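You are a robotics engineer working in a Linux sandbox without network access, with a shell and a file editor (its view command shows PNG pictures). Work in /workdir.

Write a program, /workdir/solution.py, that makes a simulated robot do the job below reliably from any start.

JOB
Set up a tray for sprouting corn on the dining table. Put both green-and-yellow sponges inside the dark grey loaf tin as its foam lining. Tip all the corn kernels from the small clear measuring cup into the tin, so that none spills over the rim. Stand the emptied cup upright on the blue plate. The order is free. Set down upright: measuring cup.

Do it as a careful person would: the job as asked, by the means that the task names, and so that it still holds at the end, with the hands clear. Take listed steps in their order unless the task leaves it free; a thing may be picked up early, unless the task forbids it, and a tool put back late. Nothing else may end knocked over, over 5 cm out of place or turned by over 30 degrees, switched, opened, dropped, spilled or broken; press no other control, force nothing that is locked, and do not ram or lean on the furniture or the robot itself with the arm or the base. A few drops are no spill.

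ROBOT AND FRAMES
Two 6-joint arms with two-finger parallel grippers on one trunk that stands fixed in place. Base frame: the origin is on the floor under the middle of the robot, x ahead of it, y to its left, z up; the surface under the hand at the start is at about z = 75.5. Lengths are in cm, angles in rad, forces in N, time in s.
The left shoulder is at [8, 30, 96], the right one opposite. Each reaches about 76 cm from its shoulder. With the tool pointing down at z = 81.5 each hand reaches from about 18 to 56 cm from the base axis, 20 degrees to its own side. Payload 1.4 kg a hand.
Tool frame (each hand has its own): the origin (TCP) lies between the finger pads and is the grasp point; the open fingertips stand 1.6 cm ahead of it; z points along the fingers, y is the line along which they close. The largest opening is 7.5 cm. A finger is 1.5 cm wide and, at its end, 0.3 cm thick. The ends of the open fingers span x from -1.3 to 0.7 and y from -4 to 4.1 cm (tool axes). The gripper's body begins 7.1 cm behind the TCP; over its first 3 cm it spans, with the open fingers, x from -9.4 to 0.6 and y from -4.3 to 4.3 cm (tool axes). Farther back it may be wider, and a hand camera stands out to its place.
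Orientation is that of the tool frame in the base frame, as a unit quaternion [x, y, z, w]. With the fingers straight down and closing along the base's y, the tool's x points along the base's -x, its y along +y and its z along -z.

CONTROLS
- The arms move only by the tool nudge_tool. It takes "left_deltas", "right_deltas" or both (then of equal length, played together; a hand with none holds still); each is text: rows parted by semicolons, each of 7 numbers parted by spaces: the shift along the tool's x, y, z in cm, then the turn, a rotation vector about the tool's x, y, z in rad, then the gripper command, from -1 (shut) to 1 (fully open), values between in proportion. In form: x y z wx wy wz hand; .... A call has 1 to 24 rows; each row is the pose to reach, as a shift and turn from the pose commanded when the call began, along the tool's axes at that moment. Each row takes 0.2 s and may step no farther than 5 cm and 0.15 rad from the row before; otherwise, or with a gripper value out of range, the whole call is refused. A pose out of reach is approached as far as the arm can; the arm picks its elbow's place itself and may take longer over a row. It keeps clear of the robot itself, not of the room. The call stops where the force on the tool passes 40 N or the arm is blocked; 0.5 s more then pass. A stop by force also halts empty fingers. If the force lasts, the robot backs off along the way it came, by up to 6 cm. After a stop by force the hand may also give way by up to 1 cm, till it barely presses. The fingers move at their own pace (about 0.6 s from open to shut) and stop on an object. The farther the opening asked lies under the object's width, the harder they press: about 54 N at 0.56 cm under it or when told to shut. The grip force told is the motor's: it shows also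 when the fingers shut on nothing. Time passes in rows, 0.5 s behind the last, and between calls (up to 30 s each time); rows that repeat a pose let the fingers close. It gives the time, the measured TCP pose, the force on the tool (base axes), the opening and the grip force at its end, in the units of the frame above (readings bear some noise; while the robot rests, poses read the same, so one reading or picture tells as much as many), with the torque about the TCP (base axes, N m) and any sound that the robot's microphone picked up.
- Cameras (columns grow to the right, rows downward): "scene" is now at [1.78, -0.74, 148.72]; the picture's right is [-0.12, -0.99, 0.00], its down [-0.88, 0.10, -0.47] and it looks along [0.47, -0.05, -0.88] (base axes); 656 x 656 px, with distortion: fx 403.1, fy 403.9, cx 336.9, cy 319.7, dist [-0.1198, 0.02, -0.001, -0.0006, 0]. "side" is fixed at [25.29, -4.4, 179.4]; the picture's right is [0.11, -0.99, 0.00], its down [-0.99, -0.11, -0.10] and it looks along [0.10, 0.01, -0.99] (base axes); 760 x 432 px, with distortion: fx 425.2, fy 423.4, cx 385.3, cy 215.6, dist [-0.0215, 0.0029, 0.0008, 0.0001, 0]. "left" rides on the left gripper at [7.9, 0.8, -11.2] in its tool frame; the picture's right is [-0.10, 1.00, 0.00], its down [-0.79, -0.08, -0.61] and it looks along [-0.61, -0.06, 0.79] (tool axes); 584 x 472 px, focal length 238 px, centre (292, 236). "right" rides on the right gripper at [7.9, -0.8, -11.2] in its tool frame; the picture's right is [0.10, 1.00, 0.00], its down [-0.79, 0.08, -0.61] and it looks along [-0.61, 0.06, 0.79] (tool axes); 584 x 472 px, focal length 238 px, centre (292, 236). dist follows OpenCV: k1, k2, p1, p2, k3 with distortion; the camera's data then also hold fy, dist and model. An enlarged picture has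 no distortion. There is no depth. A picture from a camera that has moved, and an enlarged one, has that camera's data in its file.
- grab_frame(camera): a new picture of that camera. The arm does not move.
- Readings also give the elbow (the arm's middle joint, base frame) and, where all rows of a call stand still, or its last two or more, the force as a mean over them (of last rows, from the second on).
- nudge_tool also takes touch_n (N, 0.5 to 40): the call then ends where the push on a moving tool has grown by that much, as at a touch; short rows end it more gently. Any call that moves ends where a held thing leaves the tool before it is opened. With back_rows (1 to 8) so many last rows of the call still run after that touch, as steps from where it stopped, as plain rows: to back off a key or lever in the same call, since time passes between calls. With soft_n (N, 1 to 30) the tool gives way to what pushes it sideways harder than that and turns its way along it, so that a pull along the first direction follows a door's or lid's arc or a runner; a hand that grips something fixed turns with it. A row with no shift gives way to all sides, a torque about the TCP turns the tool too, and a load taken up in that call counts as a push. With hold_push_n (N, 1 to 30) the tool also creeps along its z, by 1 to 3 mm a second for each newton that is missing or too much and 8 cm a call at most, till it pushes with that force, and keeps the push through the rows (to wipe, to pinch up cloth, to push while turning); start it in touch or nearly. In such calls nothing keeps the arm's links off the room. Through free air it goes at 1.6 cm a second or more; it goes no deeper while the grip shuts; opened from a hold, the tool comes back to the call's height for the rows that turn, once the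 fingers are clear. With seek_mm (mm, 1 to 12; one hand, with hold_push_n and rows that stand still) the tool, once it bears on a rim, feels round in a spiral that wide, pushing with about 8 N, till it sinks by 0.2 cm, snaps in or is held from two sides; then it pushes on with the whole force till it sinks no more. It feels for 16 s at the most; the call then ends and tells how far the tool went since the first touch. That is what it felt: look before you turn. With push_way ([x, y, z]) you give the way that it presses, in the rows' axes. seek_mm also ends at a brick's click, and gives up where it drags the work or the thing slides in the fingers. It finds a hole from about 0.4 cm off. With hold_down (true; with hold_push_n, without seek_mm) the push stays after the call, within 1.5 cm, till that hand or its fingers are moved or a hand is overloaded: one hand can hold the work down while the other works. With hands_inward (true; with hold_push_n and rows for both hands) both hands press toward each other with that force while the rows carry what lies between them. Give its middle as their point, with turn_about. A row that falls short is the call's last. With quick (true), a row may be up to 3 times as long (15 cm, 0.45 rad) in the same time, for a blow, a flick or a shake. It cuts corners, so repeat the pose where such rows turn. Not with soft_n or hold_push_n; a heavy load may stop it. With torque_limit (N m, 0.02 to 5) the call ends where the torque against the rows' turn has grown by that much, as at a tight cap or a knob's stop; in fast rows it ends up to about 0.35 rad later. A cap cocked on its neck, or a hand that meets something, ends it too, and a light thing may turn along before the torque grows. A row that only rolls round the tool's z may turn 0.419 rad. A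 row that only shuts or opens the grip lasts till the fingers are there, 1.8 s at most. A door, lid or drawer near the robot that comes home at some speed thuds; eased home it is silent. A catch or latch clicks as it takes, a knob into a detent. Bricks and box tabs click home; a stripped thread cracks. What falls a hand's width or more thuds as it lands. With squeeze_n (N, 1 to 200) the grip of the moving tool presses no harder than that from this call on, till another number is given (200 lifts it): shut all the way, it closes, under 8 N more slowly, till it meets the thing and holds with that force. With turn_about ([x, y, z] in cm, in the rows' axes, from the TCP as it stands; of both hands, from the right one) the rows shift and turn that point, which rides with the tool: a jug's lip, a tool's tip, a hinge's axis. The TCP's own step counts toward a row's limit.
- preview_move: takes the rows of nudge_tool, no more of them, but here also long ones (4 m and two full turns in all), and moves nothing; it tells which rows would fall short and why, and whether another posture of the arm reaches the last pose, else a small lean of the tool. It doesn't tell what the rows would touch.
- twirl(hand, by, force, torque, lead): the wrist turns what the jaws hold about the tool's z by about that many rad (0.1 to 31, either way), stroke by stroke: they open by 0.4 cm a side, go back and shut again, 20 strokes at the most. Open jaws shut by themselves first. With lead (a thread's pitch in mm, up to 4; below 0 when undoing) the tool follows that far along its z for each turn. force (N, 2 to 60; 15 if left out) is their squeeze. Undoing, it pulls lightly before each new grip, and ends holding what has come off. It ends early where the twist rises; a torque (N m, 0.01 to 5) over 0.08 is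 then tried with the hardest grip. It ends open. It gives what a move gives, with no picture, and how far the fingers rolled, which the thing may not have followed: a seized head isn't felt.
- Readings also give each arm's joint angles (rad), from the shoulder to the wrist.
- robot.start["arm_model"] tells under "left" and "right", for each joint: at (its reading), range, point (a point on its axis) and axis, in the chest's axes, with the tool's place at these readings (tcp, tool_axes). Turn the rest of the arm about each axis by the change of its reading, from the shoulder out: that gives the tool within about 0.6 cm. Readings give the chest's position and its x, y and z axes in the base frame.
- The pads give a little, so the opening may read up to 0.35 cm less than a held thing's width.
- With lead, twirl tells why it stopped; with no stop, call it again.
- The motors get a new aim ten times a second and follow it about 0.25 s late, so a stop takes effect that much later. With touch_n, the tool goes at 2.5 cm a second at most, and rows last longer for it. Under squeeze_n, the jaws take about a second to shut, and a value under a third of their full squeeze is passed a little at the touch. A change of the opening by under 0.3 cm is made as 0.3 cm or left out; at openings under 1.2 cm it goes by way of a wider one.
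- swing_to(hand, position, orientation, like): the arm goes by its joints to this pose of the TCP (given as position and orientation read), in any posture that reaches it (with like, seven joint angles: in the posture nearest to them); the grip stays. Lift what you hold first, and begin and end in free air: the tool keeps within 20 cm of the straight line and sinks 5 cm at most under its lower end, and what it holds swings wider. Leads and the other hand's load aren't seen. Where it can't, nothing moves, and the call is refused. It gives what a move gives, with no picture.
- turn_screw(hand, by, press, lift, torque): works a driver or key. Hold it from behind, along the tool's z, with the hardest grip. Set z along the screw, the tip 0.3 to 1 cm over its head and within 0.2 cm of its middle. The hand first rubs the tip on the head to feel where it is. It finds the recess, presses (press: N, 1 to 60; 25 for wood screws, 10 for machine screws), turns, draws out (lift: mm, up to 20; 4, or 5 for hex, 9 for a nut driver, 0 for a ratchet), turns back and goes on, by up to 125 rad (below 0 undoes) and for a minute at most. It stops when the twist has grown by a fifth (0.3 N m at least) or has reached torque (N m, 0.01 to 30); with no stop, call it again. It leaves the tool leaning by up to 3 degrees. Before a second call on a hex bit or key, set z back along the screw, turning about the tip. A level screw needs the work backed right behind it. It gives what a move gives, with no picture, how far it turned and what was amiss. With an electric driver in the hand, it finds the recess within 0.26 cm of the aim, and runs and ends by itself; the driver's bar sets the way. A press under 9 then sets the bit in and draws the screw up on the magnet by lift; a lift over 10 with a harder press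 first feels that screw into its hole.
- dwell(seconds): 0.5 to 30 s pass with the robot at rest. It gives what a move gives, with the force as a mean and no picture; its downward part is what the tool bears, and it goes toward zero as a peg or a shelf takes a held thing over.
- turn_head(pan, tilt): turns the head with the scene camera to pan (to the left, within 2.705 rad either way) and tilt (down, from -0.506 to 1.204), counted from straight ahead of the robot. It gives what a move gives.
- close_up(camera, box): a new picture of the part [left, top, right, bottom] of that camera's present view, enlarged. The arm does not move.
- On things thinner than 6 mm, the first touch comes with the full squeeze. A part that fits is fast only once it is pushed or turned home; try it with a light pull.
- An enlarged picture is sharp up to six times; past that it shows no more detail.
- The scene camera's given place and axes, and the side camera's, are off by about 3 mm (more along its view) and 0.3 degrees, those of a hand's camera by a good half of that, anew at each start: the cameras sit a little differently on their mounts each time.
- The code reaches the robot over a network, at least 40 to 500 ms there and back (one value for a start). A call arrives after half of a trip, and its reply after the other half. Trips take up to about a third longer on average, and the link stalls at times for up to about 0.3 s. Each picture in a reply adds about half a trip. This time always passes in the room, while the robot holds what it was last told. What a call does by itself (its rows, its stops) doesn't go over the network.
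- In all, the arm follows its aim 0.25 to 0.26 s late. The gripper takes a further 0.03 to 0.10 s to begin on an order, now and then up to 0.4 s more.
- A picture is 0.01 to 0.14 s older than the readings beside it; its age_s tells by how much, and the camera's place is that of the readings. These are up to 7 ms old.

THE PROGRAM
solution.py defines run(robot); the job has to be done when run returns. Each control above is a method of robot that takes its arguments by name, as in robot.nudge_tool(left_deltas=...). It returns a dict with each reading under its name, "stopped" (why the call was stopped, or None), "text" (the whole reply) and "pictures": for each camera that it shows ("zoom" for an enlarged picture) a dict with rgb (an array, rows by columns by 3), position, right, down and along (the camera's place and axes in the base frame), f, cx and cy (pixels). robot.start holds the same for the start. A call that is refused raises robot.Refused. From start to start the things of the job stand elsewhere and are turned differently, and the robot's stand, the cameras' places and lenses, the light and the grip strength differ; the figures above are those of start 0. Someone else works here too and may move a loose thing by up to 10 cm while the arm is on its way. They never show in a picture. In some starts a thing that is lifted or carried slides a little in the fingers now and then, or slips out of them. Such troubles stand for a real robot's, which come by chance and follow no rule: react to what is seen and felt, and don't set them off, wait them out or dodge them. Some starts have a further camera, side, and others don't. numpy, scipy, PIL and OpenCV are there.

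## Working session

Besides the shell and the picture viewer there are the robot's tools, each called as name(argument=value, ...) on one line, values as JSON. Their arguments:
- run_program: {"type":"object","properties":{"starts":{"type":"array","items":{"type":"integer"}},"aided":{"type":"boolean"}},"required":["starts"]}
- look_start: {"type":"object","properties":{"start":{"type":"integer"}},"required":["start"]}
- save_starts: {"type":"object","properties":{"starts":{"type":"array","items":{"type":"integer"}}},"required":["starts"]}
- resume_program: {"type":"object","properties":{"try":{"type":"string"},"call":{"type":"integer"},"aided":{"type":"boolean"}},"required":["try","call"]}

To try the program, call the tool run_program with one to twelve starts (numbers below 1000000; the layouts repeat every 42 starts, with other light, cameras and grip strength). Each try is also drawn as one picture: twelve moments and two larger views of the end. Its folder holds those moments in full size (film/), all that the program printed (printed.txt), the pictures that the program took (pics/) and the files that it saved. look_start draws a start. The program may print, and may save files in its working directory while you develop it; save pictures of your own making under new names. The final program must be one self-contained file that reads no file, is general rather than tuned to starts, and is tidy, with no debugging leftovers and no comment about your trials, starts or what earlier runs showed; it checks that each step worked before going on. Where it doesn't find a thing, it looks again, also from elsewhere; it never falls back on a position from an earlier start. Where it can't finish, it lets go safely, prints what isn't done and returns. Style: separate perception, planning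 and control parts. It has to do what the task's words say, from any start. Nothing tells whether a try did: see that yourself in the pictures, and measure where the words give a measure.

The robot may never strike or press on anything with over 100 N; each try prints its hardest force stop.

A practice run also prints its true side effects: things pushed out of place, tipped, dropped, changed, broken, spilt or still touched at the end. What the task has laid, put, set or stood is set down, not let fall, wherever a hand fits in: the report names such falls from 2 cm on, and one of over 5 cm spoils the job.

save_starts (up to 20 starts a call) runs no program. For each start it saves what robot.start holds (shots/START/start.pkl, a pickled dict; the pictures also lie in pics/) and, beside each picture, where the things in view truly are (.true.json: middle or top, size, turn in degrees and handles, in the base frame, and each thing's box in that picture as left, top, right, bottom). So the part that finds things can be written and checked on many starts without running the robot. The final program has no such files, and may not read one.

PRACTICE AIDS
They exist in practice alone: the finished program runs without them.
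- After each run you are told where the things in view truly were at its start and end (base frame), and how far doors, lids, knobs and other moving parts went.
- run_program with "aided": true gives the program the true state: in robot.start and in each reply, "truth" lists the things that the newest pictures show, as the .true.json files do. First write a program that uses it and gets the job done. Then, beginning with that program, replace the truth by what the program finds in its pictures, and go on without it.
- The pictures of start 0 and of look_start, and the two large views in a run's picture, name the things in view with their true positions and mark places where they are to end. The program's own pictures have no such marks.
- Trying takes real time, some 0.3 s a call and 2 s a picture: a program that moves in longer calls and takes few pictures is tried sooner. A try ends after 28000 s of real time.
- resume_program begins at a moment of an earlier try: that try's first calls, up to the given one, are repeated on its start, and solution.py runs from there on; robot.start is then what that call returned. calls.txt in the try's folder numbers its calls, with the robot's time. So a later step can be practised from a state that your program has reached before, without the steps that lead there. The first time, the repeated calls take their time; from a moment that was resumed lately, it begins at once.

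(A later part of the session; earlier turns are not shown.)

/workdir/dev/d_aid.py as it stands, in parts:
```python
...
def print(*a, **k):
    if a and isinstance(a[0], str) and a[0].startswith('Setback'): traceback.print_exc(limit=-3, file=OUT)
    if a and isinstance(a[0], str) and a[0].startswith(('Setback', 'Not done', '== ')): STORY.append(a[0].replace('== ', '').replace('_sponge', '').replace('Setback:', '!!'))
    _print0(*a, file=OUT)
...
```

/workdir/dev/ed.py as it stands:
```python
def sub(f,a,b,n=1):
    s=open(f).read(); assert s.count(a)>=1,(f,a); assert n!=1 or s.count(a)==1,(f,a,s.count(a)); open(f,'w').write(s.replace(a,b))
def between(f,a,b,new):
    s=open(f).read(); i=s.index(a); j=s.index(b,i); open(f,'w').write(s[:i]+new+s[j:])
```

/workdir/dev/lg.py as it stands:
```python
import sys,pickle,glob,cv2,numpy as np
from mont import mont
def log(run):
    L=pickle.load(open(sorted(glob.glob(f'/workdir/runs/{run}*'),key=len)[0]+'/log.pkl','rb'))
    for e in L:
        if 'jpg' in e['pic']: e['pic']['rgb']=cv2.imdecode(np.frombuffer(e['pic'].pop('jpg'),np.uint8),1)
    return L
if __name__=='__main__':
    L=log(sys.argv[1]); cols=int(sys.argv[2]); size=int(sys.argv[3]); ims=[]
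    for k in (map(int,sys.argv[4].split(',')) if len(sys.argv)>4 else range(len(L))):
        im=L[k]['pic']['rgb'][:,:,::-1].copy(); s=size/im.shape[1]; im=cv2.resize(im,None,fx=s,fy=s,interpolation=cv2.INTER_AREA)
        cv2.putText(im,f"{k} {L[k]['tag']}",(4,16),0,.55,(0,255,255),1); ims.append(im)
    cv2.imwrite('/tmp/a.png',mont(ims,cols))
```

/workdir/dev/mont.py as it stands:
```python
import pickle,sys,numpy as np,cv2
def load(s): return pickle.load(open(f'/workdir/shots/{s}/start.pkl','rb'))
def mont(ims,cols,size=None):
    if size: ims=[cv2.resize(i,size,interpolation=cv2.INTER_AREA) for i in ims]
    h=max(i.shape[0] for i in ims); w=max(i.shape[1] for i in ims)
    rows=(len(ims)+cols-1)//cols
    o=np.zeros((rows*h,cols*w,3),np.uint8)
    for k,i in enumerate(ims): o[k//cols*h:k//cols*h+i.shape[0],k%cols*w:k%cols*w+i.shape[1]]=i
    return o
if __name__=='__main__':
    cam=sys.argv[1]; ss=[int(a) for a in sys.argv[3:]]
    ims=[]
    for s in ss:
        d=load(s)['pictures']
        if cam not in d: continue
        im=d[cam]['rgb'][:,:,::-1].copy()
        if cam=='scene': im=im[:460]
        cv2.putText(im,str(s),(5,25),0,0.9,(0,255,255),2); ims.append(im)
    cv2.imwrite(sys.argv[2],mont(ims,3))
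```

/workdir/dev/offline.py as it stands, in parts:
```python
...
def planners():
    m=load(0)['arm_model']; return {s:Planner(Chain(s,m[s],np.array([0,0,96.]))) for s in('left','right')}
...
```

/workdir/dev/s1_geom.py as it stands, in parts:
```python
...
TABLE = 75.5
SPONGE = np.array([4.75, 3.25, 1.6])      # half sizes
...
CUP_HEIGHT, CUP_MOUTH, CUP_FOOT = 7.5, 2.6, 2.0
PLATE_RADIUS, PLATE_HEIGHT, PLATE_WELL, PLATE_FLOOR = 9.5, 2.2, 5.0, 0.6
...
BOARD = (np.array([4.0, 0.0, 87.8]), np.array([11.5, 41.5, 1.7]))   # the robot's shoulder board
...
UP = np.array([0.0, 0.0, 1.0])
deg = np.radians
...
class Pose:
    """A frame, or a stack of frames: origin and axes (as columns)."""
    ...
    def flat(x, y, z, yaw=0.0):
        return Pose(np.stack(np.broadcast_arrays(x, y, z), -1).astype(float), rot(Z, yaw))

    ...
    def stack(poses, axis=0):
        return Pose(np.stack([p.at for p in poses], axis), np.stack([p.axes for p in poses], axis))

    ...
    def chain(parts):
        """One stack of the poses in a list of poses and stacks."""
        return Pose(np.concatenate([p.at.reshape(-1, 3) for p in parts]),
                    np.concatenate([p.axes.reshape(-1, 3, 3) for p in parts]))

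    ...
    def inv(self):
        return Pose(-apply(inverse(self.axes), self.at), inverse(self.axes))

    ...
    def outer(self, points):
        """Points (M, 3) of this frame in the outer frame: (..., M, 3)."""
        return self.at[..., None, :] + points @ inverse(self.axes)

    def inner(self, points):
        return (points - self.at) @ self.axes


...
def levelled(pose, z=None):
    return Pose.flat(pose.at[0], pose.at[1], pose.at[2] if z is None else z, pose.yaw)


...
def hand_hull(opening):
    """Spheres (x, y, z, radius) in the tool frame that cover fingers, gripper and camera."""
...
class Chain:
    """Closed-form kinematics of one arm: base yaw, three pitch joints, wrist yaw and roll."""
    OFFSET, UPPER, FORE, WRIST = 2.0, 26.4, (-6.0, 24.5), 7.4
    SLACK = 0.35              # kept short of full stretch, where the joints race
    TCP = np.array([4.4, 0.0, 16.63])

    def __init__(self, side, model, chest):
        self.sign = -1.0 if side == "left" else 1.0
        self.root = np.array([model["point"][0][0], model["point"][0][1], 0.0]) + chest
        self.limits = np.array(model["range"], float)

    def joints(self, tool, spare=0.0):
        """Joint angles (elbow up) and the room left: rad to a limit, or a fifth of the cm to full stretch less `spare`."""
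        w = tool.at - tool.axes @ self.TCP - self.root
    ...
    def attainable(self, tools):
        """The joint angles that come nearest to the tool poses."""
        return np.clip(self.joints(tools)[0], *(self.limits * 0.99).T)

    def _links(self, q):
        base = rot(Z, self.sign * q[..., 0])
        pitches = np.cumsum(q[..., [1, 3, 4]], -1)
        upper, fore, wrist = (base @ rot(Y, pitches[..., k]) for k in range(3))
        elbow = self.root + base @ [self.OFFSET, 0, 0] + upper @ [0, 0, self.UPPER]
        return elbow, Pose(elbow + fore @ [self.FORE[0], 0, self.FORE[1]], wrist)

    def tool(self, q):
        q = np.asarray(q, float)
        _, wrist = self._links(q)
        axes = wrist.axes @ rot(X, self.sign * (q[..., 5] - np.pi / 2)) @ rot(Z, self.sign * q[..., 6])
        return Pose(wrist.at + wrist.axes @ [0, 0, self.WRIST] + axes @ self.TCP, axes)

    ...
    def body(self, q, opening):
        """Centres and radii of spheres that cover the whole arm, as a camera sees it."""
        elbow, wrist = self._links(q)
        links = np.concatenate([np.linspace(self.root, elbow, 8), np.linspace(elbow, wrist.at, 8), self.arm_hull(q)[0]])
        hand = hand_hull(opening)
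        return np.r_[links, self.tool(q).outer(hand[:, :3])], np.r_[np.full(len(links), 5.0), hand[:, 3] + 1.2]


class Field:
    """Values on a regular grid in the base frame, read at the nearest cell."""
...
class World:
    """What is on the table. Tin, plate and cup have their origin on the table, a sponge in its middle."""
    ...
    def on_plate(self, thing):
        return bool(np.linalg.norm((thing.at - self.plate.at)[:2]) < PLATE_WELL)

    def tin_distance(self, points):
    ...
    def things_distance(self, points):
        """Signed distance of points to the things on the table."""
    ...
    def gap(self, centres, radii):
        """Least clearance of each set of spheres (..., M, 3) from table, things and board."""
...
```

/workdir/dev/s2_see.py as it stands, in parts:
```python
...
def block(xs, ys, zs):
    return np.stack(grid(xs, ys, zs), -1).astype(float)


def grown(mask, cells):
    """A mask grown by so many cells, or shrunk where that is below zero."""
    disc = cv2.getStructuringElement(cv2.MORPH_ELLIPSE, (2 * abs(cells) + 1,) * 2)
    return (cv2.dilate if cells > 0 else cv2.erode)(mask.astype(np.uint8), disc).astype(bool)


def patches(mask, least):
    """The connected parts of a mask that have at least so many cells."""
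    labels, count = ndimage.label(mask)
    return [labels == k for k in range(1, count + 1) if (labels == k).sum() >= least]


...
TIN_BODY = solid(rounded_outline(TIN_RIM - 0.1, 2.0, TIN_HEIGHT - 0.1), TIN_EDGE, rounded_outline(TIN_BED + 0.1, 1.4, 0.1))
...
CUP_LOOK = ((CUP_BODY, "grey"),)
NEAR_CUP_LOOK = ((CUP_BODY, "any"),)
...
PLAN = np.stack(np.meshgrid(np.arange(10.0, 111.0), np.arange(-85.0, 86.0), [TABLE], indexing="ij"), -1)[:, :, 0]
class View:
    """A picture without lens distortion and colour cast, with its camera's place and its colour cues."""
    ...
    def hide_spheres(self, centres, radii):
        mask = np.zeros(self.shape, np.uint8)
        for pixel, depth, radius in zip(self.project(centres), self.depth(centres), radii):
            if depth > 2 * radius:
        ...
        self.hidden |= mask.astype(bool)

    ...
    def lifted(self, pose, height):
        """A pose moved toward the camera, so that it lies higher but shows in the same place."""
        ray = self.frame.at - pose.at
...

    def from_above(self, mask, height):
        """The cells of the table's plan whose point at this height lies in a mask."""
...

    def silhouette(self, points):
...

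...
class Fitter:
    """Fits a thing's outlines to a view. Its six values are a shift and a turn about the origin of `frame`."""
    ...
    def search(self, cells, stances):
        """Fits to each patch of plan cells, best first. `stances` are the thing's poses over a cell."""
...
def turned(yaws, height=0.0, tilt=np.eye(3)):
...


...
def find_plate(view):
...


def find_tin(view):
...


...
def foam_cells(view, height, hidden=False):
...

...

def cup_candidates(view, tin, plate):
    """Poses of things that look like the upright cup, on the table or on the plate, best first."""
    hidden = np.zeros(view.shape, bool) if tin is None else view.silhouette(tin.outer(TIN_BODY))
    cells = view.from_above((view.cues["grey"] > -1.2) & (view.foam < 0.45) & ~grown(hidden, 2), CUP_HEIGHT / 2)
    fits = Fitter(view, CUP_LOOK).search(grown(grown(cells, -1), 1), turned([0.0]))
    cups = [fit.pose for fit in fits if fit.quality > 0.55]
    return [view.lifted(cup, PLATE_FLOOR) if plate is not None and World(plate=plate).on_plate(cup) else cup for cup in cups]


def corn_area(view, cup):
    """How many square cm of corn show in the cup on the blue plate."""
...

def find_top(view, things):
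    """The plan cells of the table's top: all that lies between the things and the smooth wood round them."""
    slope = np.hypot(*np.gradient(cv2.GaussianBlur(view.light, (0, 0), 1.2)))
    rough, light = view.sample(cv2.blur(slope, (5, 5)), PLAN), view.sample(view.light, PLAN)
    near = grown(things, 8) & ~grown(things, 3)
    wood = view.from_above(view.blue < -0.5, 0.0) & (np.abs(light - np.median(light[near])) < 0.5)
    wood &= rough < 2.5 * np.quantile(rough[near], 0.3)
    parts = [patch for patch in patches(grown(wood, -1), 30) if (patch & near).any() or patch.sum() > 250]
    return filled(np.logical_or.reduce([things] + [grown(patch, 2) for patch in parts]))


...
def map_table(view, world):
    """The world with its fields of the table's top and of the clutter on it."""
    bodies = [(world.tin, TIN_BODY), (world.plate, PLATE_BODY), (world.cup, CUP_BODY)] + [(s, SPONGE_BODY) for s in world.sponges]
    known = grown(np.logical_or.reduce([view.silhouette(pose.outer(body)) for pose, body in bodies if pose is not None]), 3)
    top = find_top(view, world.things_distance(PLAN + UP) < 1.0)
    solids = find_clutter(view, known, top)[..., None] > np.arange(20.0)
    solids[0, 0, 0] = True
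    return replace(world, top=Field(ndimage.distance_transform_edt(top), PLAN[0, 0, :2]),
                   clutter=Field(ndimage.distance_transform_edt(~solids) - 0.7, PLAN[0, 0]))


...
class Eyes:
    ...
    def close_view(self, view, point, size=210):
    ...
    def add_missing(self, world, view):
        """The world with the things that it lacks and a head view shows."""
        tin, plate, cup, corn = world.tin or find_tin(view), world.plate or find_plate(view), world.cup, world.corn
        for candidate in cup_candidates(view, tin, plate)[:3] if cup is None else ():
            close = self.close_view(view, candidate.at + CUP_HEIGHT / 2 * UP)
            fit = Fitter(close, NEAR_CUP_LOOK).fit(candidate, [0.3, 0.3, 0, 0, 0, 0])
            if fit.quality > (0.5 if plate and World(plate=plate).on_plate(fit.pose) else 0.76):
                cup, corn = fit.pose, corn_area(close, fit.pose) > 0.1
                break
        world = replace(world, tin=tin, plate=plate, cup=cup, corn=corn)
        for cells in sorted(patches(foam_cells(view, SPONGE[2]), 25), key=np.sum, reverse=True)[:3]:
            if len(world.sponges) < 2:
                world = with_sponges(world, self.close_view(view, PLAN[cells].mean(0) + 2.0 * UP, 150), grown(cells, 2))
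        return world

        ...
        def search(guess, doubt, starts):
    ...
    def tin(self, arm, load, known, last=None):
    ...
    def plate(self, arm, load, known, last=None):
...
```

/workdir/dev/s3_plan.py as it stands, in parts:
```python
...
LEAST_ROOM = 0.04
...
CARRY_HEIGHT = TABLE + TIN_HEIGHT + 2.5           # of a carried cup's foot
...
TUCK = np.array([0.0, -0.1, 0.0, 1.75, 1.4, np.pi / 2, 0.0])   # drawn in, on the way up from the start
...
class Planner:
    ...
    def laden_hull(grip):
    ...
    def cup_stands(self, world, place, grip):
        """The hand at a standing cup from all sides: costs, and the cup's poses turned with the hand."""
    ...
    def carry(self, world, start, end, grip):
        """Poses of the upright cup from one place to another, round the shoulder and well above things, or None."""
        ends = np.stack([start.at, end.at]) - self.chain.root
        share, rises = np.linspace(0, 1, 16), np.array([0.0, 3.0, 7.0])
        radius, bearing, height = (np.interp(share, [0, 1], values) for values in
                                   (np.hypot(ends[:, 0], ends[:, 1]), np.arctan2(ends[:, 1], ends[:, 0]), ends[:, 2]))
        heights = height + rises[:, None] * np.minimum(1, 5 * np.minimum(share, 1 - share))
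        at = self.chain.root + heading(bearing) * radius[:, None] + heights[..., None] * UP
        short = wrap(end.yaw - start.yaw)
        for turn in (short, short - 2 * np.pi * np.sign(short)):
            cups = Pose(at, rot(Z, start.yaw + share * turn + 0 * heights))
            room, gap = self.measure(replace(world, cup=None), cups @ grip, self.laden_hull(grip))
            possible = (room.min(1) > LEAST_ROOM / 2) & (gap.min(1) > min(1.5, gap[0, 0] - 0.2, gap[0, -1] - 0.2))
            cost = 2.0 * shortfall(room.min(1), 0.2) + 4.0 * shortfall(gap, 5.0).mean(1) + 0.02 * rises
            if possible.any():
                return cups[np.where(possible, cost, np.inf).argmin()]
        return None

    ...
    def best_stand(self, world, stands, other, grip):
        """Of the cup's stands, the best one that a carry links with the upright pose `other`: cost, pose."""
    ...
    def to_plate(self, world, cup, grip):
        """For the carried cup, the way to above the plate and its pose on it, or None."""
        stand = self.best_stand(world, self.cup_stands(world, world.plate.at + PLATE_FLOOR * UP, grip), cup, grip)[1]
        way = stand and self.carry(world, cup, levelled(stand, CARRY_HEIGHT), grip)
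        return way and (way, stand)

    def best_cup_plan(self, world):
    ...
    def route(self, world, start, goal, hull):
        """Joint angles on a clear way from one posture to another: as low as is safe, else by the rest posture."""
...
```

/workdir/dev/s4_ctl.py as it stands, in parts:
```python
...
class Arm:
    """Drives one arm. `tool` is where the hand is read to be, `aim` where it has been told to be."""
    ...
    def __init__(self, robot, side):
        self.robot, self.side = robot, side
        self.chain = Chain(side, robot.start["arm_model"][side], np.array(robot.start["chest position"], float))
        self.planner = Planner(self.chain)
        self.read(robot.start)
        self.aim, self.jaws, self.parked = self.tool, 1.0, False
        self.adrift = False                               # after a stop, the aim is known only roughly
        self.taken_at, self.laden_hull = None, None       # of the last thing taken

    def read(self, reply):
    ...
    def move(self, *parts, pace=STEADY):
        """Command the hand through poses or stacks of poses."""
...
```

```bash
cd /workdir/dev; cat > t64.py <<'E'
from offline import *
import glob
PL=planners()
def selfgap(ch,q,opening=4.8):
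    elbow,wrist=ch._links(q); tool=ch.tool(q); h=hand_hull(opening); P=tool.outer(h[:,:3])
    d=wrist.at-elbow; t=np.clip((P-elbow)@d/(d@d),0,1); D=np.linalg.norm(P-elbow-t[:,None]*d,axis=1)-h[:,3]
    k=D.argmin(); return D[k],h[k],t[k],wrist.inner(P[k])
ch=PL['right'].chain
for q in ([0.01,1.04,0,0.88,1.39,0.86,1.24],[0.03,1.12,0,0.72,1.35,0.89,1.25],[0.03,1.12,0,0.72,1.52,0.89,1.25],TUCK): print(selfgap(ch,np.array(q)))
R=[]
for f in sorted(glob.glob('/workdir/runs/0[34]*/log.pkl')):
    try: L=pickle.load(open(f,'rb'))
    except Exception: continue
    for i,e in enumerate(L):
        for s,a in e['arms'].items():
            q=a['q']
            if q[4]>1.25 or abs(q[5]-np.pi/2)>0.8: R.append((round(float(selfgap(PL[s].chain,q)[0]),1),f.split('/')[3],i,e['tag'],s,q[3:]))
R.sort(key=lambda r:r[0])
for r in R[:25]: print(*r)
print()
R.sort(key=lambda r:-r[5][1])
for r in R[:25]: print(*r)
E
python3 t64.py
```

```text
(np.float64(4.02348870700968), array([ -4.4 ,   0.  , -16.5 ,   3.46]), np.float64(0.9823596289576535), array([-0.  ,  0.08,  7.5 ]))
(np.float64(4.037760095966588), array([ -4.4 ,   0.  , -16.5 ,   3.46]), np.float64(0.9942387890453424), array([0.  , 0.08, 7.5 ]))
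(np.float64(3.9050737787915124), array([ -4.4 ,   0.  , -16.5 ,   3.46]), np.float64(0.9440204559067823), array([-0.  ,  0.08,  7.5 ]))
(np.float64(4.049589134808654), array([ -4.4 ,   0.  , -16.5 ,   3.46]), np.float64(0.9793065140386207), array([-0.  ,  0.  ,  7.53]))
3.9 030_start92 74 tin right [0.51 1.49 0.84 1.47]
4.0 030_start129 81 cup right [ 1.82  0.28  0.6  -0.92]
4.0 030_start129 82 cup right [ 1.86  0.19  0.58 -0.92]
4.0 030_start129 83 cup right [ 1.9   0.02  0.56 -0.93]
4.0 030_start129 84 held_cup right [ 1.81  0.32  0.56 -0.92]
4.0 030_start129 85 tin right [ 1.56  0.16  0.72 -0.65]
4.0 030_start129 87 tin right [ 0.58  1.22  0.51 -1.28]
4.0 030_start129 107 cup right [ 2.31  0.21  0.58 -0.97]
4.0 030_start129 108 cup right [ 2.38  0.06  0.56 -0.97]
4.0 030_start129 109 cup right [ 2.42 -0.18  0.55 -0.97]
4.0 030_start129 110 held_cup right [ 2.3   0.25  0.55 -0.96]
4.0 030_start129 114 plate right [ 2.56  0.15  0.61 -0.88]
4.0 030_start129 115 plate right [ 2.67 -0.15  0.59 -0.86]
4.0 030_start129 116 plate right [ 2.67 -0.15  0.59 -0.86]
4.0 030_start129 117 plate right [ 2.7  -0.32  0.58 -0.86]
4.0 030_start131 19 held_sponge right [ 0.96  1.31  0.92 -1.6 ]
4.0 030_start131 20 tin right [ 0.96  1.31  0.92 -1.6 ]
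4.0 030_start131 21 held_sponge right [ 1.04  1.26  0.91 -1.62]
4.0 030_start131 22 tin right [ 1.04  1.26  0.91 -1.62]
4.0 030_start131 23 tin right [ 1.04  1.26  0.91 -1.62]
4.0 030_start131 26 tin right [ 1.    1.32  0.88 -1.64]
4.0 030_start131 107 tin right [ 1.75  0.3   0.61 -0.89]
4.0 030_start86 59 cup left [0.88 1.39 2.56 1.69]
4.0 030_start86 60 cup left [1.03 1.25 2.55 1.74]
4.0 030_start86 61 cup left [1.17 1.06 2.54 1.73]

3.9 030_start92 74 tin right [0.51 1.49 0.84 1.47]
4.0 042_start234 44 held_sponge right [ 0.93  1.47  0.82 -1.66]
4.0 042_start234 45 tin right [ 0.93  1.47  0.82 -1.66]
4.0 042_start234 46 tin right [ 0.93  1.47  0.82 -1.66]
4.0 042_start234 47 held_sponge right [ 0.91  1.45  0.79 -1.68]
4.0 042_start234 48 tin right [ 0.91  1.45  0.79 -1.68]
4.0 042_start234 49 tin right [ 0.91  1.45  0.79 -1.68]
4.0 042_start235 18 held_sponge right [0.83 1.44 1.99 1.71]
4.0 042_start234 53 sponge_in_hand right [ 0.98  1.44  0.8  -1.67]
4.0 032_start70 59 held_sponge right [0.89 1.41 2.11 1.63]
4.0 042_start234 50 held_sponge right [ 0.95  1.39  0.79 -1.67]
4.0 042_start234 51 tin right [ 0.95  1.39  0.79 -1.67]
4.0 042_start234 52 tin right [ 0.95  1.39  0.79 -1.67]
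4.0 032_start70 60 held_sponge right [0.49 1.39 2.07 1.26]
4.0 032_start70 61 tin right [0.49 1.39 2.07 1.26]
4.0 032_start70 62 tin right [0.49 1.39 2.07 1.26]
4.0 032_start70 66 held_sponge right [0.45 1.39 2.07 1.27]
4.0 032_start70 67 tin right [0.45 1.39 2.07 1.27]
4.0 032_start70 68 tin right [0.45 1.39 2.07 1.27]
4.0 030_start86 59 cup left [0.88 1.39 2.56 1.69]
4.0 044_start279 80 tin right [0.88 1.39 0.86 1.24]
4.0 044_start279 81 tin right [0.88 1.39 0.86 1.24]
4.0 035_start83 52 cup left [1.16 1.37 2.55 1.82]
4.0 035_start83 56 held_cup left [1.21 1.37 2.54 1.8 ]
4.0 044_start276 55 held_sponge right [ 1.    1.37  1.   -1.65]
```

```bash
cd /workdir/dev; python3 lg.py 044_start279 3 600 80,81,84
```

```text
(no output)
```

View /tmp/a.png

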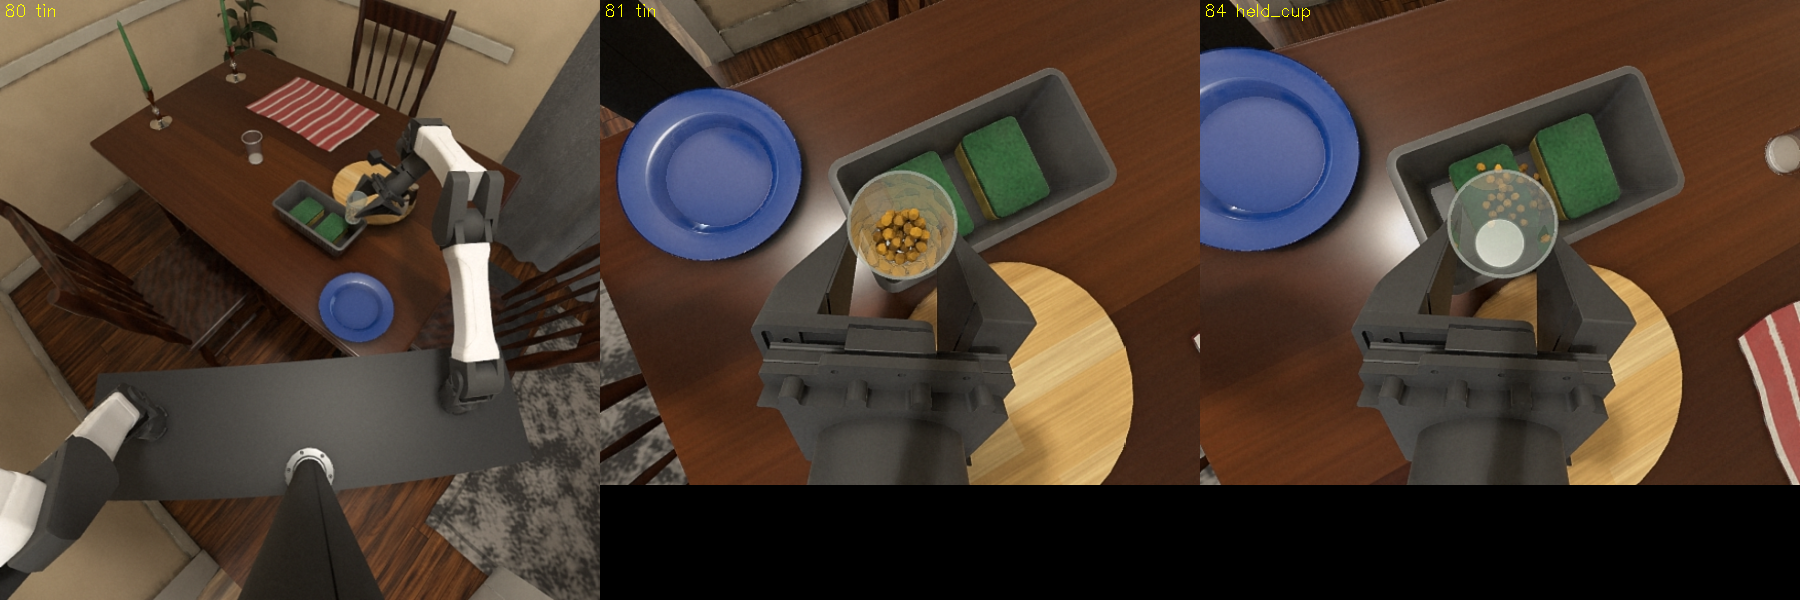

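```bash
cd /workdir/dev; ls d_*.py; cat build.sh; python3 - <<'E'
from mont import load
import json,numpy as np
m=load(0)['arm_model']
def c(x): return np.array(x).tolist()
print(m['right'].keys())
open('d_probe.py','w').write('''
MODEL=%r
def run(robot):
    np.set_printoptions(precision=2,suppress=True,linewidth=200)
    robot.start.setdefault("arm_model",MODEL)
    arm=Arm(robot,"right")
    print(robot.start["text"][:900])
    arm.jaws=-1.0
    def rep(t):
        r=robot.dwell(seconds=0.5); arm.read(r)
        print(t,"aim",arm.chain.joints(arm.aim)[0],"q",arm.q,"F",r["right_ft_force"],"T",r["right_ft_torque"])
    q0=np.array([0.01,0.9,0,0.9,1.2,0.86,1.24])
    for q5,q6 in ((0.86,1.24),(1.57,1.24),(0.86,0.3)):
        for q4 in (1.2,1.3,1.36,1.42,1.47,1.52,1.3):
            q=q0.copy(); q[4:]=q4,q5,q6
            try: arm.move(arm.chain.tool(q))
            except Setback as e: print(e)
            rep("")
''' % {s:{k:c(v) for k,v in m[s].items()} for s in m})
E
./build.sh d_probe.py
```

```text
d_aid.py
d_collect.py
d_drag.py
d_head.py
d_push.py
d_rel.py
d_sab.py
d_swing.py
#!/bin/bash
cd /workdir/dev
{ cat s0_head.py; echo; cat s1_geom.py; echo; echo; cat s2_see.py s3_plan.py s4_ctl.py s5_job.py "$@"; } > /workdir/solution.py
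python3 -m py_compile /workdir/solution.py && wc -l /workdir/solution.py
dict_keys(['at', 'range', 'point', 'axis', 'slides', 'tcp', 'tool_axes'])
1957 /workdir/solution.py
```

resume_program(try="044_start279", call=147, aided=true)

```text
start 279: the program ran to its end; ended at 262 s after 42 calls; force stops 0; side effects: egg water cup tipped; egg water cup is still touched; picture: runs/045_start279/film.png
truly, at the start (base frame, cm): sponge middle [51.9, 6.5, 77.1]; loaf tin middle [57.3, -7.8, 79.0], turned 44.0 degrees; sponge middle [76.3, 15.6, 77.1]; measuring beaker middle [51.4, -26.9, 79.3], turned -132.0 degrees; side plate middle [31.1, -14.8, 76.6], turned 136.0 degrees; salt shaker middle [59.3, -32.0, 81.5], turned -135.0 degrees; pepper shaker middle [62.9, -35.6, 81.5], turned -135.0 degrees; serving turntable middle [68.6, -26.2, 77.7], turned to -0.0 degrees (shut 0.0, open 360.0)
truly, at the end (base frame, cm): sponge middle [54.0, -10.9, 77.9]; loaf tin middle [57.3, -7.8, 79.0], turned 44.0 degrees; sponge middle [60.7, -4.5, 77.9]; measuring beaker middle [51.1, -17.4, 92.2], turned -48.0 degrees; side plate middle [31.1, -14.8, 76.6], turned 136.0 degrees; salt shaker middle [59.3, -32.0, 81.5], turned -135.0 degrees; pepper shaker middle [62.9, -35.6, 81.5], turned -135.0 degrees; serving turntable middle [68.6, -26.2, 77.7], turned to -0.0 degrees (shut 0.0, open 360.0)
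truly, parts that move: serving turntable turns from 0 (shut) to 360 (open) degrees: -0 at the start, -0 to -0 on the way, -0 at the end
 -0.9, -2.1] T [-0.02, 0.08, 0.03]
 aim [0.01 0.9  0.   0.9  1.3  0.86 1.24] q [0.01 0.95 0.   0.82 1.39 0.87 1.23] F [0.5, 1.1, -1.2] T [-0.06, -0.15, -0.07]
 aim [0.01 0.9  0.   0.9  1.36 0.86 1.24] q [0.01 0.95 0.   0.83 1.4  0.87 1.23] F [7.1, 0.7, -0.7] T [-0.01, -0.4, 0.0]
 aim [0.01 0.9  0.   0.9  1.42 0.86 1.24] q [0.01 0.95 0.   0.83 1.4  0.87 1.23] F [-1.8, 1.6, -4.2] T [0.05, -0.89, 0.01]
 aim [0.01 0.9  0.   0.9  1.47 0.86 1.24] q [0.01 0.92 0.   0.89 1.41 0.87 1.24] F [-2.7, 1.3, -4.1] T [-0.02, -0.86, 0.01]
 aim [0.01 0.9  0.   0.9  1.52 0.86 1.24] q [0.01 0.92 0.   0.89 1.41 0.87 1.24] F [0.8, 1.5, -3.8] T [-0.01, -0.85, -0.01]
 aim [0.01 0.9  0.   0.9  1.3  0.86 1.24] q [0.01 0.92 0.   0.9  1.31 0.87 1.24] F [3.9, -0.9, -1.4] T [-0.02, -0.01, 0.02]
 aim [0.01 0.9  0.   0.9  1.2  1.57 1.24] q [0.01 0.91 0.   0.91 1.21 1.56 1.24] F [7.3, -0.3, -0.8] T [0.04, 0.06, 0.0]
 aim [0.01 0.9  0.   0.9  1.3  1.57 1.24] q [0.01 0.91 0.   0.9  1.31 1.57 1.24] F [-3.6, -0.4, -2.0] T [-0.01, -0.03, 0.03]
 aim [0.01 0.9  0.   0.9  1.36 1.57 1.24] q [0.01 0.91 0.   0.9  1.37 1.57 1.24] F [0.6, -0.4, -1.0] T [0.01, -0.03, 0.01]
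 aim [0.01 0.9  0.   0.9  1.42 1.57 1.24] q [0.01 0.91 0.   0.89 1.41 1.57 1.24] F [-1.7, 0.1, -1.4] T [0.01, -0.18, 0.01]
 aim [0.01 0.9  0.   0.9  1.47 1.57 1.24] q [0.01 0.91 0.   0.9  1.41 1.57 1.24] F [-3.1, -0.9, -3.5] T [0.02, -0.5, 0.01]
 aim [0.01 0.9  0.   0.9  1.52 1.57 1.24] q [0.01 0.91 0.   0.9  1.41 1.57 1.24] F [-2.3, 0.3, -3.8] T [0.02, -0.84, 0.01]
 aim [0.01 0.9  0.   0.9  1.3  1.57 1.24] q [0.01 0.91 0.   0.89 1.32 1.57 1.24] F [2.9, -0.5, 0.1] T [-0.01, 0.0, 0.04]
 aim [0.01 0.9  0.   0.9  1.2  0.86 0.3 ] q [0.01 0.9  0.   0.9  1.21 0.88 0.3 ] F [-7.7, 0.1, -1.8] T [-0.11, -0.04, -0.03]
 aim [0.01 0.9  0.   0.9  1.3  0.86 0.3 ] q [0.01 0.9  0.   0.9  1.3  0.87 0.3 ] F [1.2, 0.2, 0.8] T [-0.05, 0.01, 0.01]
 aim [0.01 0.9  0.   0.9  1.36 0.86 0.3 ] q [0.01 0.9  0.   0.9  1.37 0.87 0.3 ] F [0.1, -0.1, 0.6] T [-0.03, -0.04, 0.03]
 aim [0.01 0.9  0.   0.9  1.42 0.86 0.3 ] q [0.01 0.9  0.   0.9  1.4  0.87 0.3 ] F [-0.3, 0.7, -0.7] T [-0.07, -0.19, 0.01]
 aim [0.01 0.9  0.   0.9  1.47 0.86 0.3 ] q [0.01 0.9  0.   0.9  1.4  0.87 0.3 ] F [-6.6, 2.1, -3.2] T [-0.04, -0.57, 0.01]
 aim [0.01 0.9  0.   0.9  1.52 0.86 0.3 ] q [0.01 0.9  0.   0.9  1.41 0.87 0.3 ] F [-4.6, 1.4, -4.5] T [-0.05, -0.83, -0.02]
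 aim [0.01 0.9  0.   0.9  1.3  0.86 0.3 ] q [0.01 0.9  0.   0.9  1.31 0.87 0.3 ] F [3.1, -0.8, -0.5] T [-0.05, 0.04, -0.01]
```

```bash
cd /workdir/dev; sed -n '/^def find_tin/,/^def with_sponges/p' s2_see.py | head -70; grep -n "^PLAN\|^def grown\|^def filled\|^def patches" -A4 s2_see.py | head -40; cat > t65.py <<'E'
from offline import *
import glob,re
PL=planners()
def view_of(e):
    pic=dict(e['pic']); pic['rgb']=cv2.imdecode(np.frombuffer(pic['jpg'],np.uint8),1)
    view=View(pic,e['gains']['scene'])
    view.hidden |= view.silhouette(block(*np.stack([BOARD[0] - BOARD[1], BOARD[0] + BOARD[1]], -1)))
    for s,a in e['arms'].items(): view.hide_spheres(*PL[s].chain.body(a['q'],a['opening']))
    return view
if __name__=='__main__':
  out=[]
  for f in sorted(glob.glob('/workdir/runs/0[34]*/log.pkl')):
    try: L=pickle.load(open(f,'rb'))
    except Exception: continue
    S=[e for e in L if e['tag']=='survey' and e['cam']=='scene']
    for e in S[:1]+S[-2:]:
        w=World()
        for t in e['truth']:
            c=t['centre']
            if t['name']=='loaf tin': w.tin=Pose.flat(c[0],c[1],TABLE,deg(t['yaw']))
            if t['name']=='side plate': w.plate=Pose.flat(c[0],c[1],TABLE)
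        cup=[t['centre'] for t in e['truth'] if t['name']=='measuring beaker']
        if not cup or w.tin is None: continue
        top=Field(ndimage.distance_transform_edt(find_top(view_of(e),w.things_distance(PLAN+UP)<1.0)),PLAN[0,0,:2])
        out.append((round(float(top(np.array(cup[0]))),1),f.split('/')[3],cup[0]))
        if '279' in f: print([float(top(np.array(p))) for p in ([36.3,-82.3,75],[109.7,-47,75],[37.2,-85.4,75])])
  out.sort(); print(len(out)); print(*out[:15],sep='\n')
E
python3 t65.py
```

```text
def find_tin(view):
    cells = core(view.from_above((view.blue > -0.5) & (view.blue < 0.35) | (view.foam > 0.5), TIN_HEIGHT - 1.0))
    fit = best_fit(Fitter(view, TIN_LOOK).search(cells, turned(np.arange(24) * np.pi / 24)), 0.68)
    return fit and fit.pose


def tin_walls(view, tin):
    """Pixels where the tin's rim or outside may hide a sponge."""
    walls = view.silhouette(tin.outer(TIN_BODY)) & ~grown(view.silhouette(tin.outer(TIN_OPENING)), -1)
    return walls & (view.foam < 0.3)


def foam_cells(view, height, hidden=False):
    return grown(view.from_above((view.foam > 0.5) & (view.red < 0.4) & ~np.asarray(hidden), height), 2)


def find_sponge(view, world, region, hidden):
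    """The pose of a further sponge that shows best over a region of the plan, or None. Its z axis faces the camera."""
    fitters, found = [Fitter(view, look, hidden) for look in SPONGE_LOOKS], [(0.4, None)]
    for tilt, toll in SPONGE_TILTS:
        height, leaning = half_height(tilt), np.abs(tilt[2]).max() < 0.99
        cells = foam_cells(view, height, hidden) & region
        if found[-1][0] > 0.85 - toll or not cells.any():
            break
        stances = turned(np.arange(24 if toll else 12) * np.pi / 12, height, tilt)
        stances = [s for s in stances if s.moved(PLAN[cells].mean(0)).inner(view.frame.at)[2] > -5.0]
        for fitter in fitters:
            for fit in fitter.search(cells, stances):
                inside = world.tin is not None and world.in_tin(fit.pose)
                if inside or leaning:
                    fit = fitter.fit(view.lifted(fit.pose, TIN_FLOOR * inside), [0.5, 0.5, 0.3, 0.12, 0.12, 0.1])
                if inside or not leaning or not lies_flat(fit.pose) and world.sponge_gap(fit.pose) < 1.5:
                    found.append((fit.quality - toll, fit.pose))
        found.sort(key=lambda item: item[0])
    return found[-1][1]


def with_sponges(world, view, region):
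27:def grown(mask, cells):
28-    """A mask grown by so many cells, or shrunk where that is below zero."""
29-    disc = cv2.getStructuringElement(cv2.MORPH_ELLIPSE, (2 * abs(cells) + 1,) * 2)
30-    return (cv2.dilate if cells > 0 else cv2.erode)(mask.astype(np.uint8), disc).astype(bool)
31-
--
33:def patches(mask, least):
34-    """The connected parts of a mask that have at least so many cells."""
35-    labels, count = ndimage.label(mask)
36-    return [labels == k for k in range(1, count + 1) if (labels == k).sum() >= least]
37-
--
39:def filled(mask):
40-    """The convex hull of a mask."""
41-    hull = np.zeros(mask.shape, np.uint8)
42-    if mask.any():
43-        cv2.fillConvexPoly(hull, cv2.convexHull(np.argwhere(mask)[:, ::-1].astype(np.int32)), 1)
--
73:PLAN = np.stack(np.meshgrid(np.arange(10.0, 111.0), np.arange(-85.0, 86.0), [TABLE], indexing="ij"), -1)[:, :, 0]
74-
75-
76-class View:
77-    """A picture without lens distortion and colour cast, with its camera's place and its colour cues."""
[0.0, 0.0, 0.0]
[0.0, 0.0, 0.0]
[0.0, 0.0, 0.0]
174
(9.0, '035_start74', [34.3, 12.2, 79.8])
(9.8, '032_start59', [29.1, -11.2, 79.8])
(9.9, '031_start131', [30.9, -11.5, 79.8])
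(9.9, '032_start57', [25.0, -9.4, 79.8])
(9.9, '032_start57', [25.0, -9.4, 79.8])
(9.9, '035_start73', [31.9, 10.4, 79.8])
(9.9, '042_start215', [31.1, -11.2, 79.8])
(9.9, '042_start255', [33.8, -17.2, 79.8])
(9.9, '044_start257', [31.3, -11.1, 79.8])
(10.0, '032_start65', [29.3, -15.6, 79.8])
(10.0, '035_start76', [32.9, -12.4, 79.8])
(10.0, '042_start227', [29.1, -11.6, 79.8])
(10.0, '042_start234', [30.0, -10.7, 79.8])
(10.0, '042_start236', [26.3, -9.6, 79.8])
(10.0, '042_start250', [31.2, -16.8, 79.8])
```

```bash
cd /workdir/dev; sed -i "s/cup=\[t\['centre'\] for t in e\['truth'\] if t\['name'\]=='measuring beaker'\]/cup=[t['centre'] for t in e['truth'] if t['name']=='sponge']/; s/round(float(top(np.array(cup\[0\]))),1),f.split('\/')\[3\],cup\[0\]/round(float(top(np.array(cup)).min()),1),f.split('\/')[3],cup/" t65.py; python3 t65.py | tail -16 | head -8; sed -n '/^def find_plate/,/^def find_tin/p' s2_see.py
```

```text
174
(5.0, '032_start71', [[32.2, 26.6, 77.1], [50.1, 59.4, 77.1]])
(5.0, '035_start79', [[26.2, 27.8, 77.1], [52.2, 58.0, 77.1]])
(5.0, '043_start277', [[58.3, -6.2, 77.1], [76.1, -36.6, 77.1]])
(5.7, '032_start70', [[42.5, 5.2, 77.1], [73.8, 5.5, 77.1]])
(5.7, '034_start70', [[42.5, 5.2, 77.1], [73.8, 5.5, 77.1]])
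(5.7, '042_start236', [[40.0, 9.7, 77.1], [74.2, 18.9, 77.1]])
(6.0, '035_start81', [[32.5, 25.4, 77.1], [59.9, 60.0, 77.1]])
def find_plate(view):
    cells = core(view.from_above(view.blue > 0.25, PLATE_HEIGHT))
    fit = best_fit(Fitter(view, PLATE_LOOK).search(cells, turned([0.0])), 0.6)
    return fit and fit.pose


def find_tin(view):
```

```bash
cd /workdir/dev; python3 - <<'E'
from ed import *
sub('s2_see.py','''def cup_candidates(view, tin, plate):
    """Poses of things that look like the upright cup, on the table or on the plate, best first."""
    hidden = np.zeros(view.shape, bool) if tin is None else view.silhouette(tin.outer(TIN_BODY))
    cells = view.from_above((view.cues["grey"] > -1.2) & (view.foam < 0.45) & ~grown(hidden, 2), CUP_HEIGHT / 2)
    fits = Fitter(view, CUP_LOOK).search(grown(grown(cells, -1), 1), turned([0.0]))
    cups = [fit.pose for fit in fits if fit.quality > 0.55]
    return [view.lifted(cup, PLATE_FLOOR) if plate is not None and World(plate=plate).on_plate(cup) else cup for cup in cups]
''','''def cup_candidates(view, world, top):
    """Poses of things that look like the upright cup, on the table's top or on the plate, best first."""
    hidden = np.zeros(view.shape, bool) if world.tin is None else view.silhouette(world.tin.outer(TIN_BODY))
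    cells = view.from_above((view.cues["grey"] > -1.2) & (view.foam < 0.45) & ~grown(hidden, 2), CUP_HEIGHT / 2)
    fits = Fitter(view, CUP_LOOK).search(grown(grown(cells, -1), 1) & grown(top, -3), turned([0.0]))
    return [view.lifted(fit.pose, PLATE_FLOOR * world.on_plate(fit.pose)) for fit in fits if fit.quality > 0.55]
''')
sub('s2_see.py','''def find_top(view, things):
    """The plan cells of the table's top: all that lies between the things and the smooth wood round them."""
''','''def find_top(view, world):
    """The plan cells of the table's top: all that lies between the things and the smooth wood round them."""
    things = world.things_distance(PLAN + UP) < 1.0
''')
sub('s2_see.py','''    top = find_top(view, world.things_distance(PLAN + UP) < 1.0)
''','''    top = find_top(view, world)
''')
sub('s2_see.py','''        tin, plate, cup, corn = world.tin or find_tin(view), world.plate or find_plate(view), world.cup, world.corn
        for candidate in cup_candidates(view, tin, plate)[:3] if cup is None else ():
            close = self.close_view(view, candidate.at + CUP_HEIGHT / 2 * UP)
            fit = Fitter(close, NEAR_CUP_LOOK).fit(candidate, [0.3, 0.3, 0, 0, 0, 0])
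            if fit.quality > (0.5 if plate and World(plate=plate).on_plate(fit.pose) else 0.76):
                cup, corn = fit.pose, corn_area(close, fit.pose) > 0.1
                break
        world = replace(world, tin=tin, plate=plate, cup=cup, corn=corn)
        for cells in sorted(patches(foam_cells(view, SPONGE[2]), 25), key=np.sum, reverse=True)[:3]:
''','''        world = replace(world, tin=world.tin or find_tin(view), plate=world.plate or find_plate(view))
        if not (world.tin or world.plate):
            return world
        top = find_top(view, world)
        for candidate in cup_candidates(view, world, top)[:3] if world.cup is None else ():
            close = self.close_view(view, candidate.at + CUP_HEIGHT / 2 * UP)
            fit = Fitter(close, NEAR_CUP_LOOK).fit(candidate, [0.3, 0.3, 0, 0, 0, 0])
            if fit.quality > (0.5 if world.on_plate(fit.pose) else 0.76):
                world = replace(world, cup=fit.pose, corn=corn_area(close, fit.pose) > 0.1)
                break
        for cells in sorted(patches(foam_cells(view, SPONGE[2]) & grown(top, 5), 25), key=np.sum, reverse=True)[:3]:
''')
sub('s1_geom.py','''        return bool(np.linalg.norm((thing.at - self.plate.at)[:2]) < PLATE_WELL)
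''','''        return self.plate is not None and bool(np.linalg.norm((thing.at - self.plate.at)[:2]) < PLATE_WELL)
''')
sub('s1_geom.py','''    TCP = np.array([4.4, 0.0, 16.63])
''','''    WRIST_MARGIN = 0.12       # the wrist's pitch joint may meet its stop this much before its reading does
    TCP = np.array([4.4, 0.0, 16.63])
''')
sub('s1_geom.py','''        self.limits = np.array(model["range"], float)
''','''        self.limits = np.array(model["range"], float)
        self.limits[4] += [self.WRIST_MARGIN, -self.WRIST_MARGIN]
''')
sub('s3_plan.py','''            possible = (room.min(1) > LEAST_ROOM / 2) & (gap.min(1) > min(1.5, gap[0, 0] - 0.2, gap[0, -1] - 0.2))
''','''            possible = room.min(1) > min(LEAST_ROOM, room[0, 0]) - LEAST_ROOM / 2
            possible &= gap.min(1) > min(1.5, gap[0, 0] - 0.2, gap[0, -1] - 0.2)
''')
sub('s3_plan.py','''        """For the carried cup, the way to above the plate and its pose on it, or None."""
        stand = self.best_stand(world, self.cup_stands(world, world.plate.at + PLATE_FLOOR * UP, grip), cup, grip)[1]
        way = stand and self.carry(world, cup, levelled(stand, CARRY_HEIGHT), grip)
        return way and (way, stand)
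''','''        """For the emptied cup, the way to above the plate, upright if that can be, and its pose on it; or None."""
        costs, stands = self.cup_stands(world, world.plate.at + PLATE_FLOOR * UP, grip)
        if np.isinf(costs.min()):
            return None
        stand = self.best_stand(world, (costs, stands), cup, grip)[1] or stands[costs.argmin()]
        ends = Pose.stack([cup, levelled(stand, CARRY_HEIGHT)])
        way = self.carry(world, *ends, grip)
        if way is None:
            way = self.chain.tool(self.route(world, *self.chain.attainable(ends @ grip), self.laden_hull(grip))) @ grip.inv()
        return way, stand
''')
E
grep -n "def lifted" -A6 s2_see.py; sed -i 's/find_top(view_of(e),w.things_distance(PLAN+UP)<1.0)/find_top(view_of(e),w)/' t65.py
(timeout 560 python3 t63.py $(seq 0 2 41) > /tmp/d0.txt &  timeout 560 python3 t63.py $(seq 1 2 41) > /tmp/d1.txt; wait); cat /tmp/c0.txt /tmp/c1.txt | sort -n > /tmp/c.txt; cat /tmp/d0.txt /tmp/d1.txt | sort -n > /tmp/d.txt; cat /tmp/d.txt
```

```text
145:    def lifted(self, pose, height):
146-        """A pose moved toward the camera, so that it lies higher but shows in the same place."""
147-        ray = self.frame.at - pose.at
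148-        return pose.moved(height * ray / ray[2])
149-
150-    def from_above(self, mask, height):
151-        """The cells of the table's plan whose point at this height lies in a mask."""
0 no log
1 l carry c20.9 z2.5 | l drag [-9.  3.] 0 c7.9 | l carry c13.0 z3.1 | r cup 3.8 c3.4
2 l carry c19.2 z2.5 | l carry c4.1 z2.5 | l cup 4.7 c6.9
3 r carry c19.4 z2.5 | l drag [-9.  4.] 0 c12.4 | l drag [-4.  2.] 0 c20.5 | l carry c20.1 z3.8 | r cup 4.8 c3.2
4 l carry c16.6 z2.5 | l carry c2.0 z2.5 | l cup 3.0 c3.9
5 r push [ 1. -3.] 35 c17.1 | r carry c18.9 z2.5 | r drag [-6. -8.] 0 c1.1 | r drag [-2. -3.] 0 c3.3 | r carry c1.0 z3.3 | r cup 5.0 c4.2
6 l carry c17.9 z2.5 | l drag [-7.  7.] 0 c8.2 | l drag [-10.  -2.] 0 c15.8 | l carry c20.3 z2.5 | r cup 5.2 c1.1
7 no log
8 r carry c19.2 z2.5 | l drag [-6.  3.] 0 c10.0 | l carry c14.0 z2.5 | r cup 4.8 c1.8
9 no log
10 l carry c21.7 z2.5 | l push [-1. -3.] 35 c12.3 | l drag [-6.  8.] 0 c11.5 | l carry c14.4 z3.1 | r cup 3.8 c4.4
11 no log
12 l carry c22.8 z2.5 | l push [ 0. -6.] 65 c11.5 | l drag [-7.  7.] 0 c7.0 | l carry c12.8 z3.1 | r cup 3.8 c2.5
13 no log
14 no log
15 l carry c20.0 z2.5 | l carry c11.0 z2.5 | r cup 4.6 c1.1
16 l carry c16.9 z3.1 | l carry c1.7 z2.5 | l cup 3.8 c7.6
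17 r carry c16.5 z2.5 | l push [-2. -3.] 35 c12.4 | l drag [-8.  5.] 0 c11.0 | l carry c17.3 z2.5 | r cup 3.1 c1.1
18 l carry c22.7 z3.1 | l drag [-9.  4.] 0 c6.6 | l drag [-10.   2.] 0 c15.5 | l carry c20.4 z4.2 | r cup 6.3 c1.2
19 l carry c17.5 z2.5 | l drag [-7.  0.] 0 c6.0 | l carry c6.9 z2.5 | l cup 2.9 c3.6
20 l drag [ 2. 10.] 0 c24.7 | l carry c18.7 z2.5 | l drag [ 1. -4.] 0 c3.6 | l carry c2.5 z2.5 | l cup 2.9 c3.6
21 l carry c22.0 z2.5 | l drag [-7.  7.] 0 c10.9 | l carry c14.5 z3.1 | r cup 4.5 c1.1
22 l carry c16.9 z2.5 | l drag [-10.   1.] 0 c5.1 | l carry c5.7 z2.5 | l cup 3.2 c3.1
23 l carry c22.1 z2.5 | l drag [-10.   2.] 0 c9.0 | l carry c14.2 z2.5 | r cup 3.8 c2.5
24 r carry c17.1 z2.8 | r drag [-9. -4.] 0 c1.9 | r drag [  1. -10.] 0 c3.6 | r carry c0.7 z3.7 | r cup 4.9 c4.6
25 r push [ 1. -3.] 35 c16.7 | r carry c19.9 z2.5 | r push [1. 3.] -35 c1.0 | r drag [-9. -4.] 0 c2.1 | r carry c1.0 z3.3 | r cup 4.9 c3.1
26 l carry c22.0 z2.5 | l drag [-9.  4.] 0 c7.2 | l carry c13.8 z3.2 | r cup 6.3 c2.1
27 l carry c19.4 z2.5 | l drag [-9.  4.] 0 c9.2 | l carry c13.5 z2.5 | r cup 3.9 c1.2
28 l carry c22.0 z2.5 | l drag [-5.  9.] 0 c11.2 | l carry c12.8 z3.1 | r cup 3.8 c4.6
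29 l carry c20.8 z2.5 | l carry c5.2 z2.5 | l cup 4.1 c4.6
30 l carry c21.9 z2.5 | l carry c3.8 z2.5 | l cup 4.0 c7.6
31 l carry c15.2 z3.1 | l drag [-10.  -2.] 0 c4.8 | l carry c5.0 z2.5 | l cup 2.6 c4.6
32 l carry c17.9 z2.5 | l carry c5.0 z2.5 | l cup 2.9 c4.3
33 l carry c19.1 z2.5 | l drag [-6.  8.] 0 c8.2 | l drag [-7.  1.] 0 c11.4 | l carry c12.6 z2.5 | r cup 4.2 c3.8
34 r carry c17.7 z2.5 | r drag [-10.  -2.] 0 c2.0 | r push [ 3. -0.] -35 c2.3 | r drag [-4.  2.] 0 c2.5 | r carry c1.0 z3.3 | r cup 5.0 c2.2
35 l carry c18.3 z2.5 | l drag [-3. -3.] 0 c4.5 | l carry c3.4 z2.5 | l cup 2.4 c3.5
36 r carry c16.7 z2.5 | r drag [-1. -4.] 0 c3.6 | r carry c1.0 z3.3 | r cup 5.0 c1.6
37 l carry c20.8 z2.5 | l carry c1.8 z2.5 | l cup 3.8 c6.2
38 l carry c24.9 z2.5 | l drag [-7.  7.] 0 c12.7 | l carry c16.0 z2.5 | r cup 3.8 c3.3
39 l carry c18.7 z2.5 | l drag [-7. -1.] 0 c5.5 | l carry c2.5 z2.5 | l cup 4.6 c4.5
40 r carry c22.5 z2.5 | l drag [-8.  6.] 0 c11.6 | l drag [-8.  6.] 0 c16.3 | l carry c20.9 z3.1 | r cup 4.0 c5.6
41 l carry c17.1 z2.5 | l drag [-10.   2.] 0 c5.7 | l carry c3.5 z2.5 | l cup 4.2 c7.0
```

```bash
cd /workdir/dev; ./build.sh d_aid.py
```

```text
2037 /workdir/solution.py
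```

run_program(starts=[279], aided=true)

```text
start 279: the program ran to its end; ended at 276 s after 191 calls; force stops 0; side effects: none; picture: runs/046_start279/film.png
truly, at the start (base frame, cm): sponge middle [51.9, 6.5, 77.1]; loaf tin middle [57.3, -7.8, 79.0], turned 44.0 degrees; sponge middle [76.3, 15.6, 77.1]; measuring beaker middle [51.4, -26.9, 79.3], turned -132.0 degrees; side plate middle [31.1, -14.8, 76.6], turned 136.0 degrees; salt shaker middle [59.3, -32.0, 81.5], turned -135.0 degrees; pepper shaker middle [62.9, -35.6, 81.5], turned -135.0 degrees; serving turntable middle [68.6, -26.2, 77.7], turned to -0.0 degrees (shut 0.0, open 360.0)
truly, at the end (base frame, cm): sponge middle [54.1, -10.9, 78.0]; loaf tin middle [57.3, -7.8, 79.0], turned 44.0 degrees; sponge middle [60.3, -5.0, 78.1]; measuring beaker middle [31.8, -15.2, 79.8], turned -116.0 degrees; side plate middle [31.1, -14.8, 76.6], turned 136.0 degrees
truly, parts that move: serving turntable turns from 0 (shut) to 360 (open) degrees: -0 at the start, -0 to -0 on the way, -0 at the end
take lay release slide take !! the fingers did not get round a sponge. let_go take lay release take_cup pour stand_cup
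```

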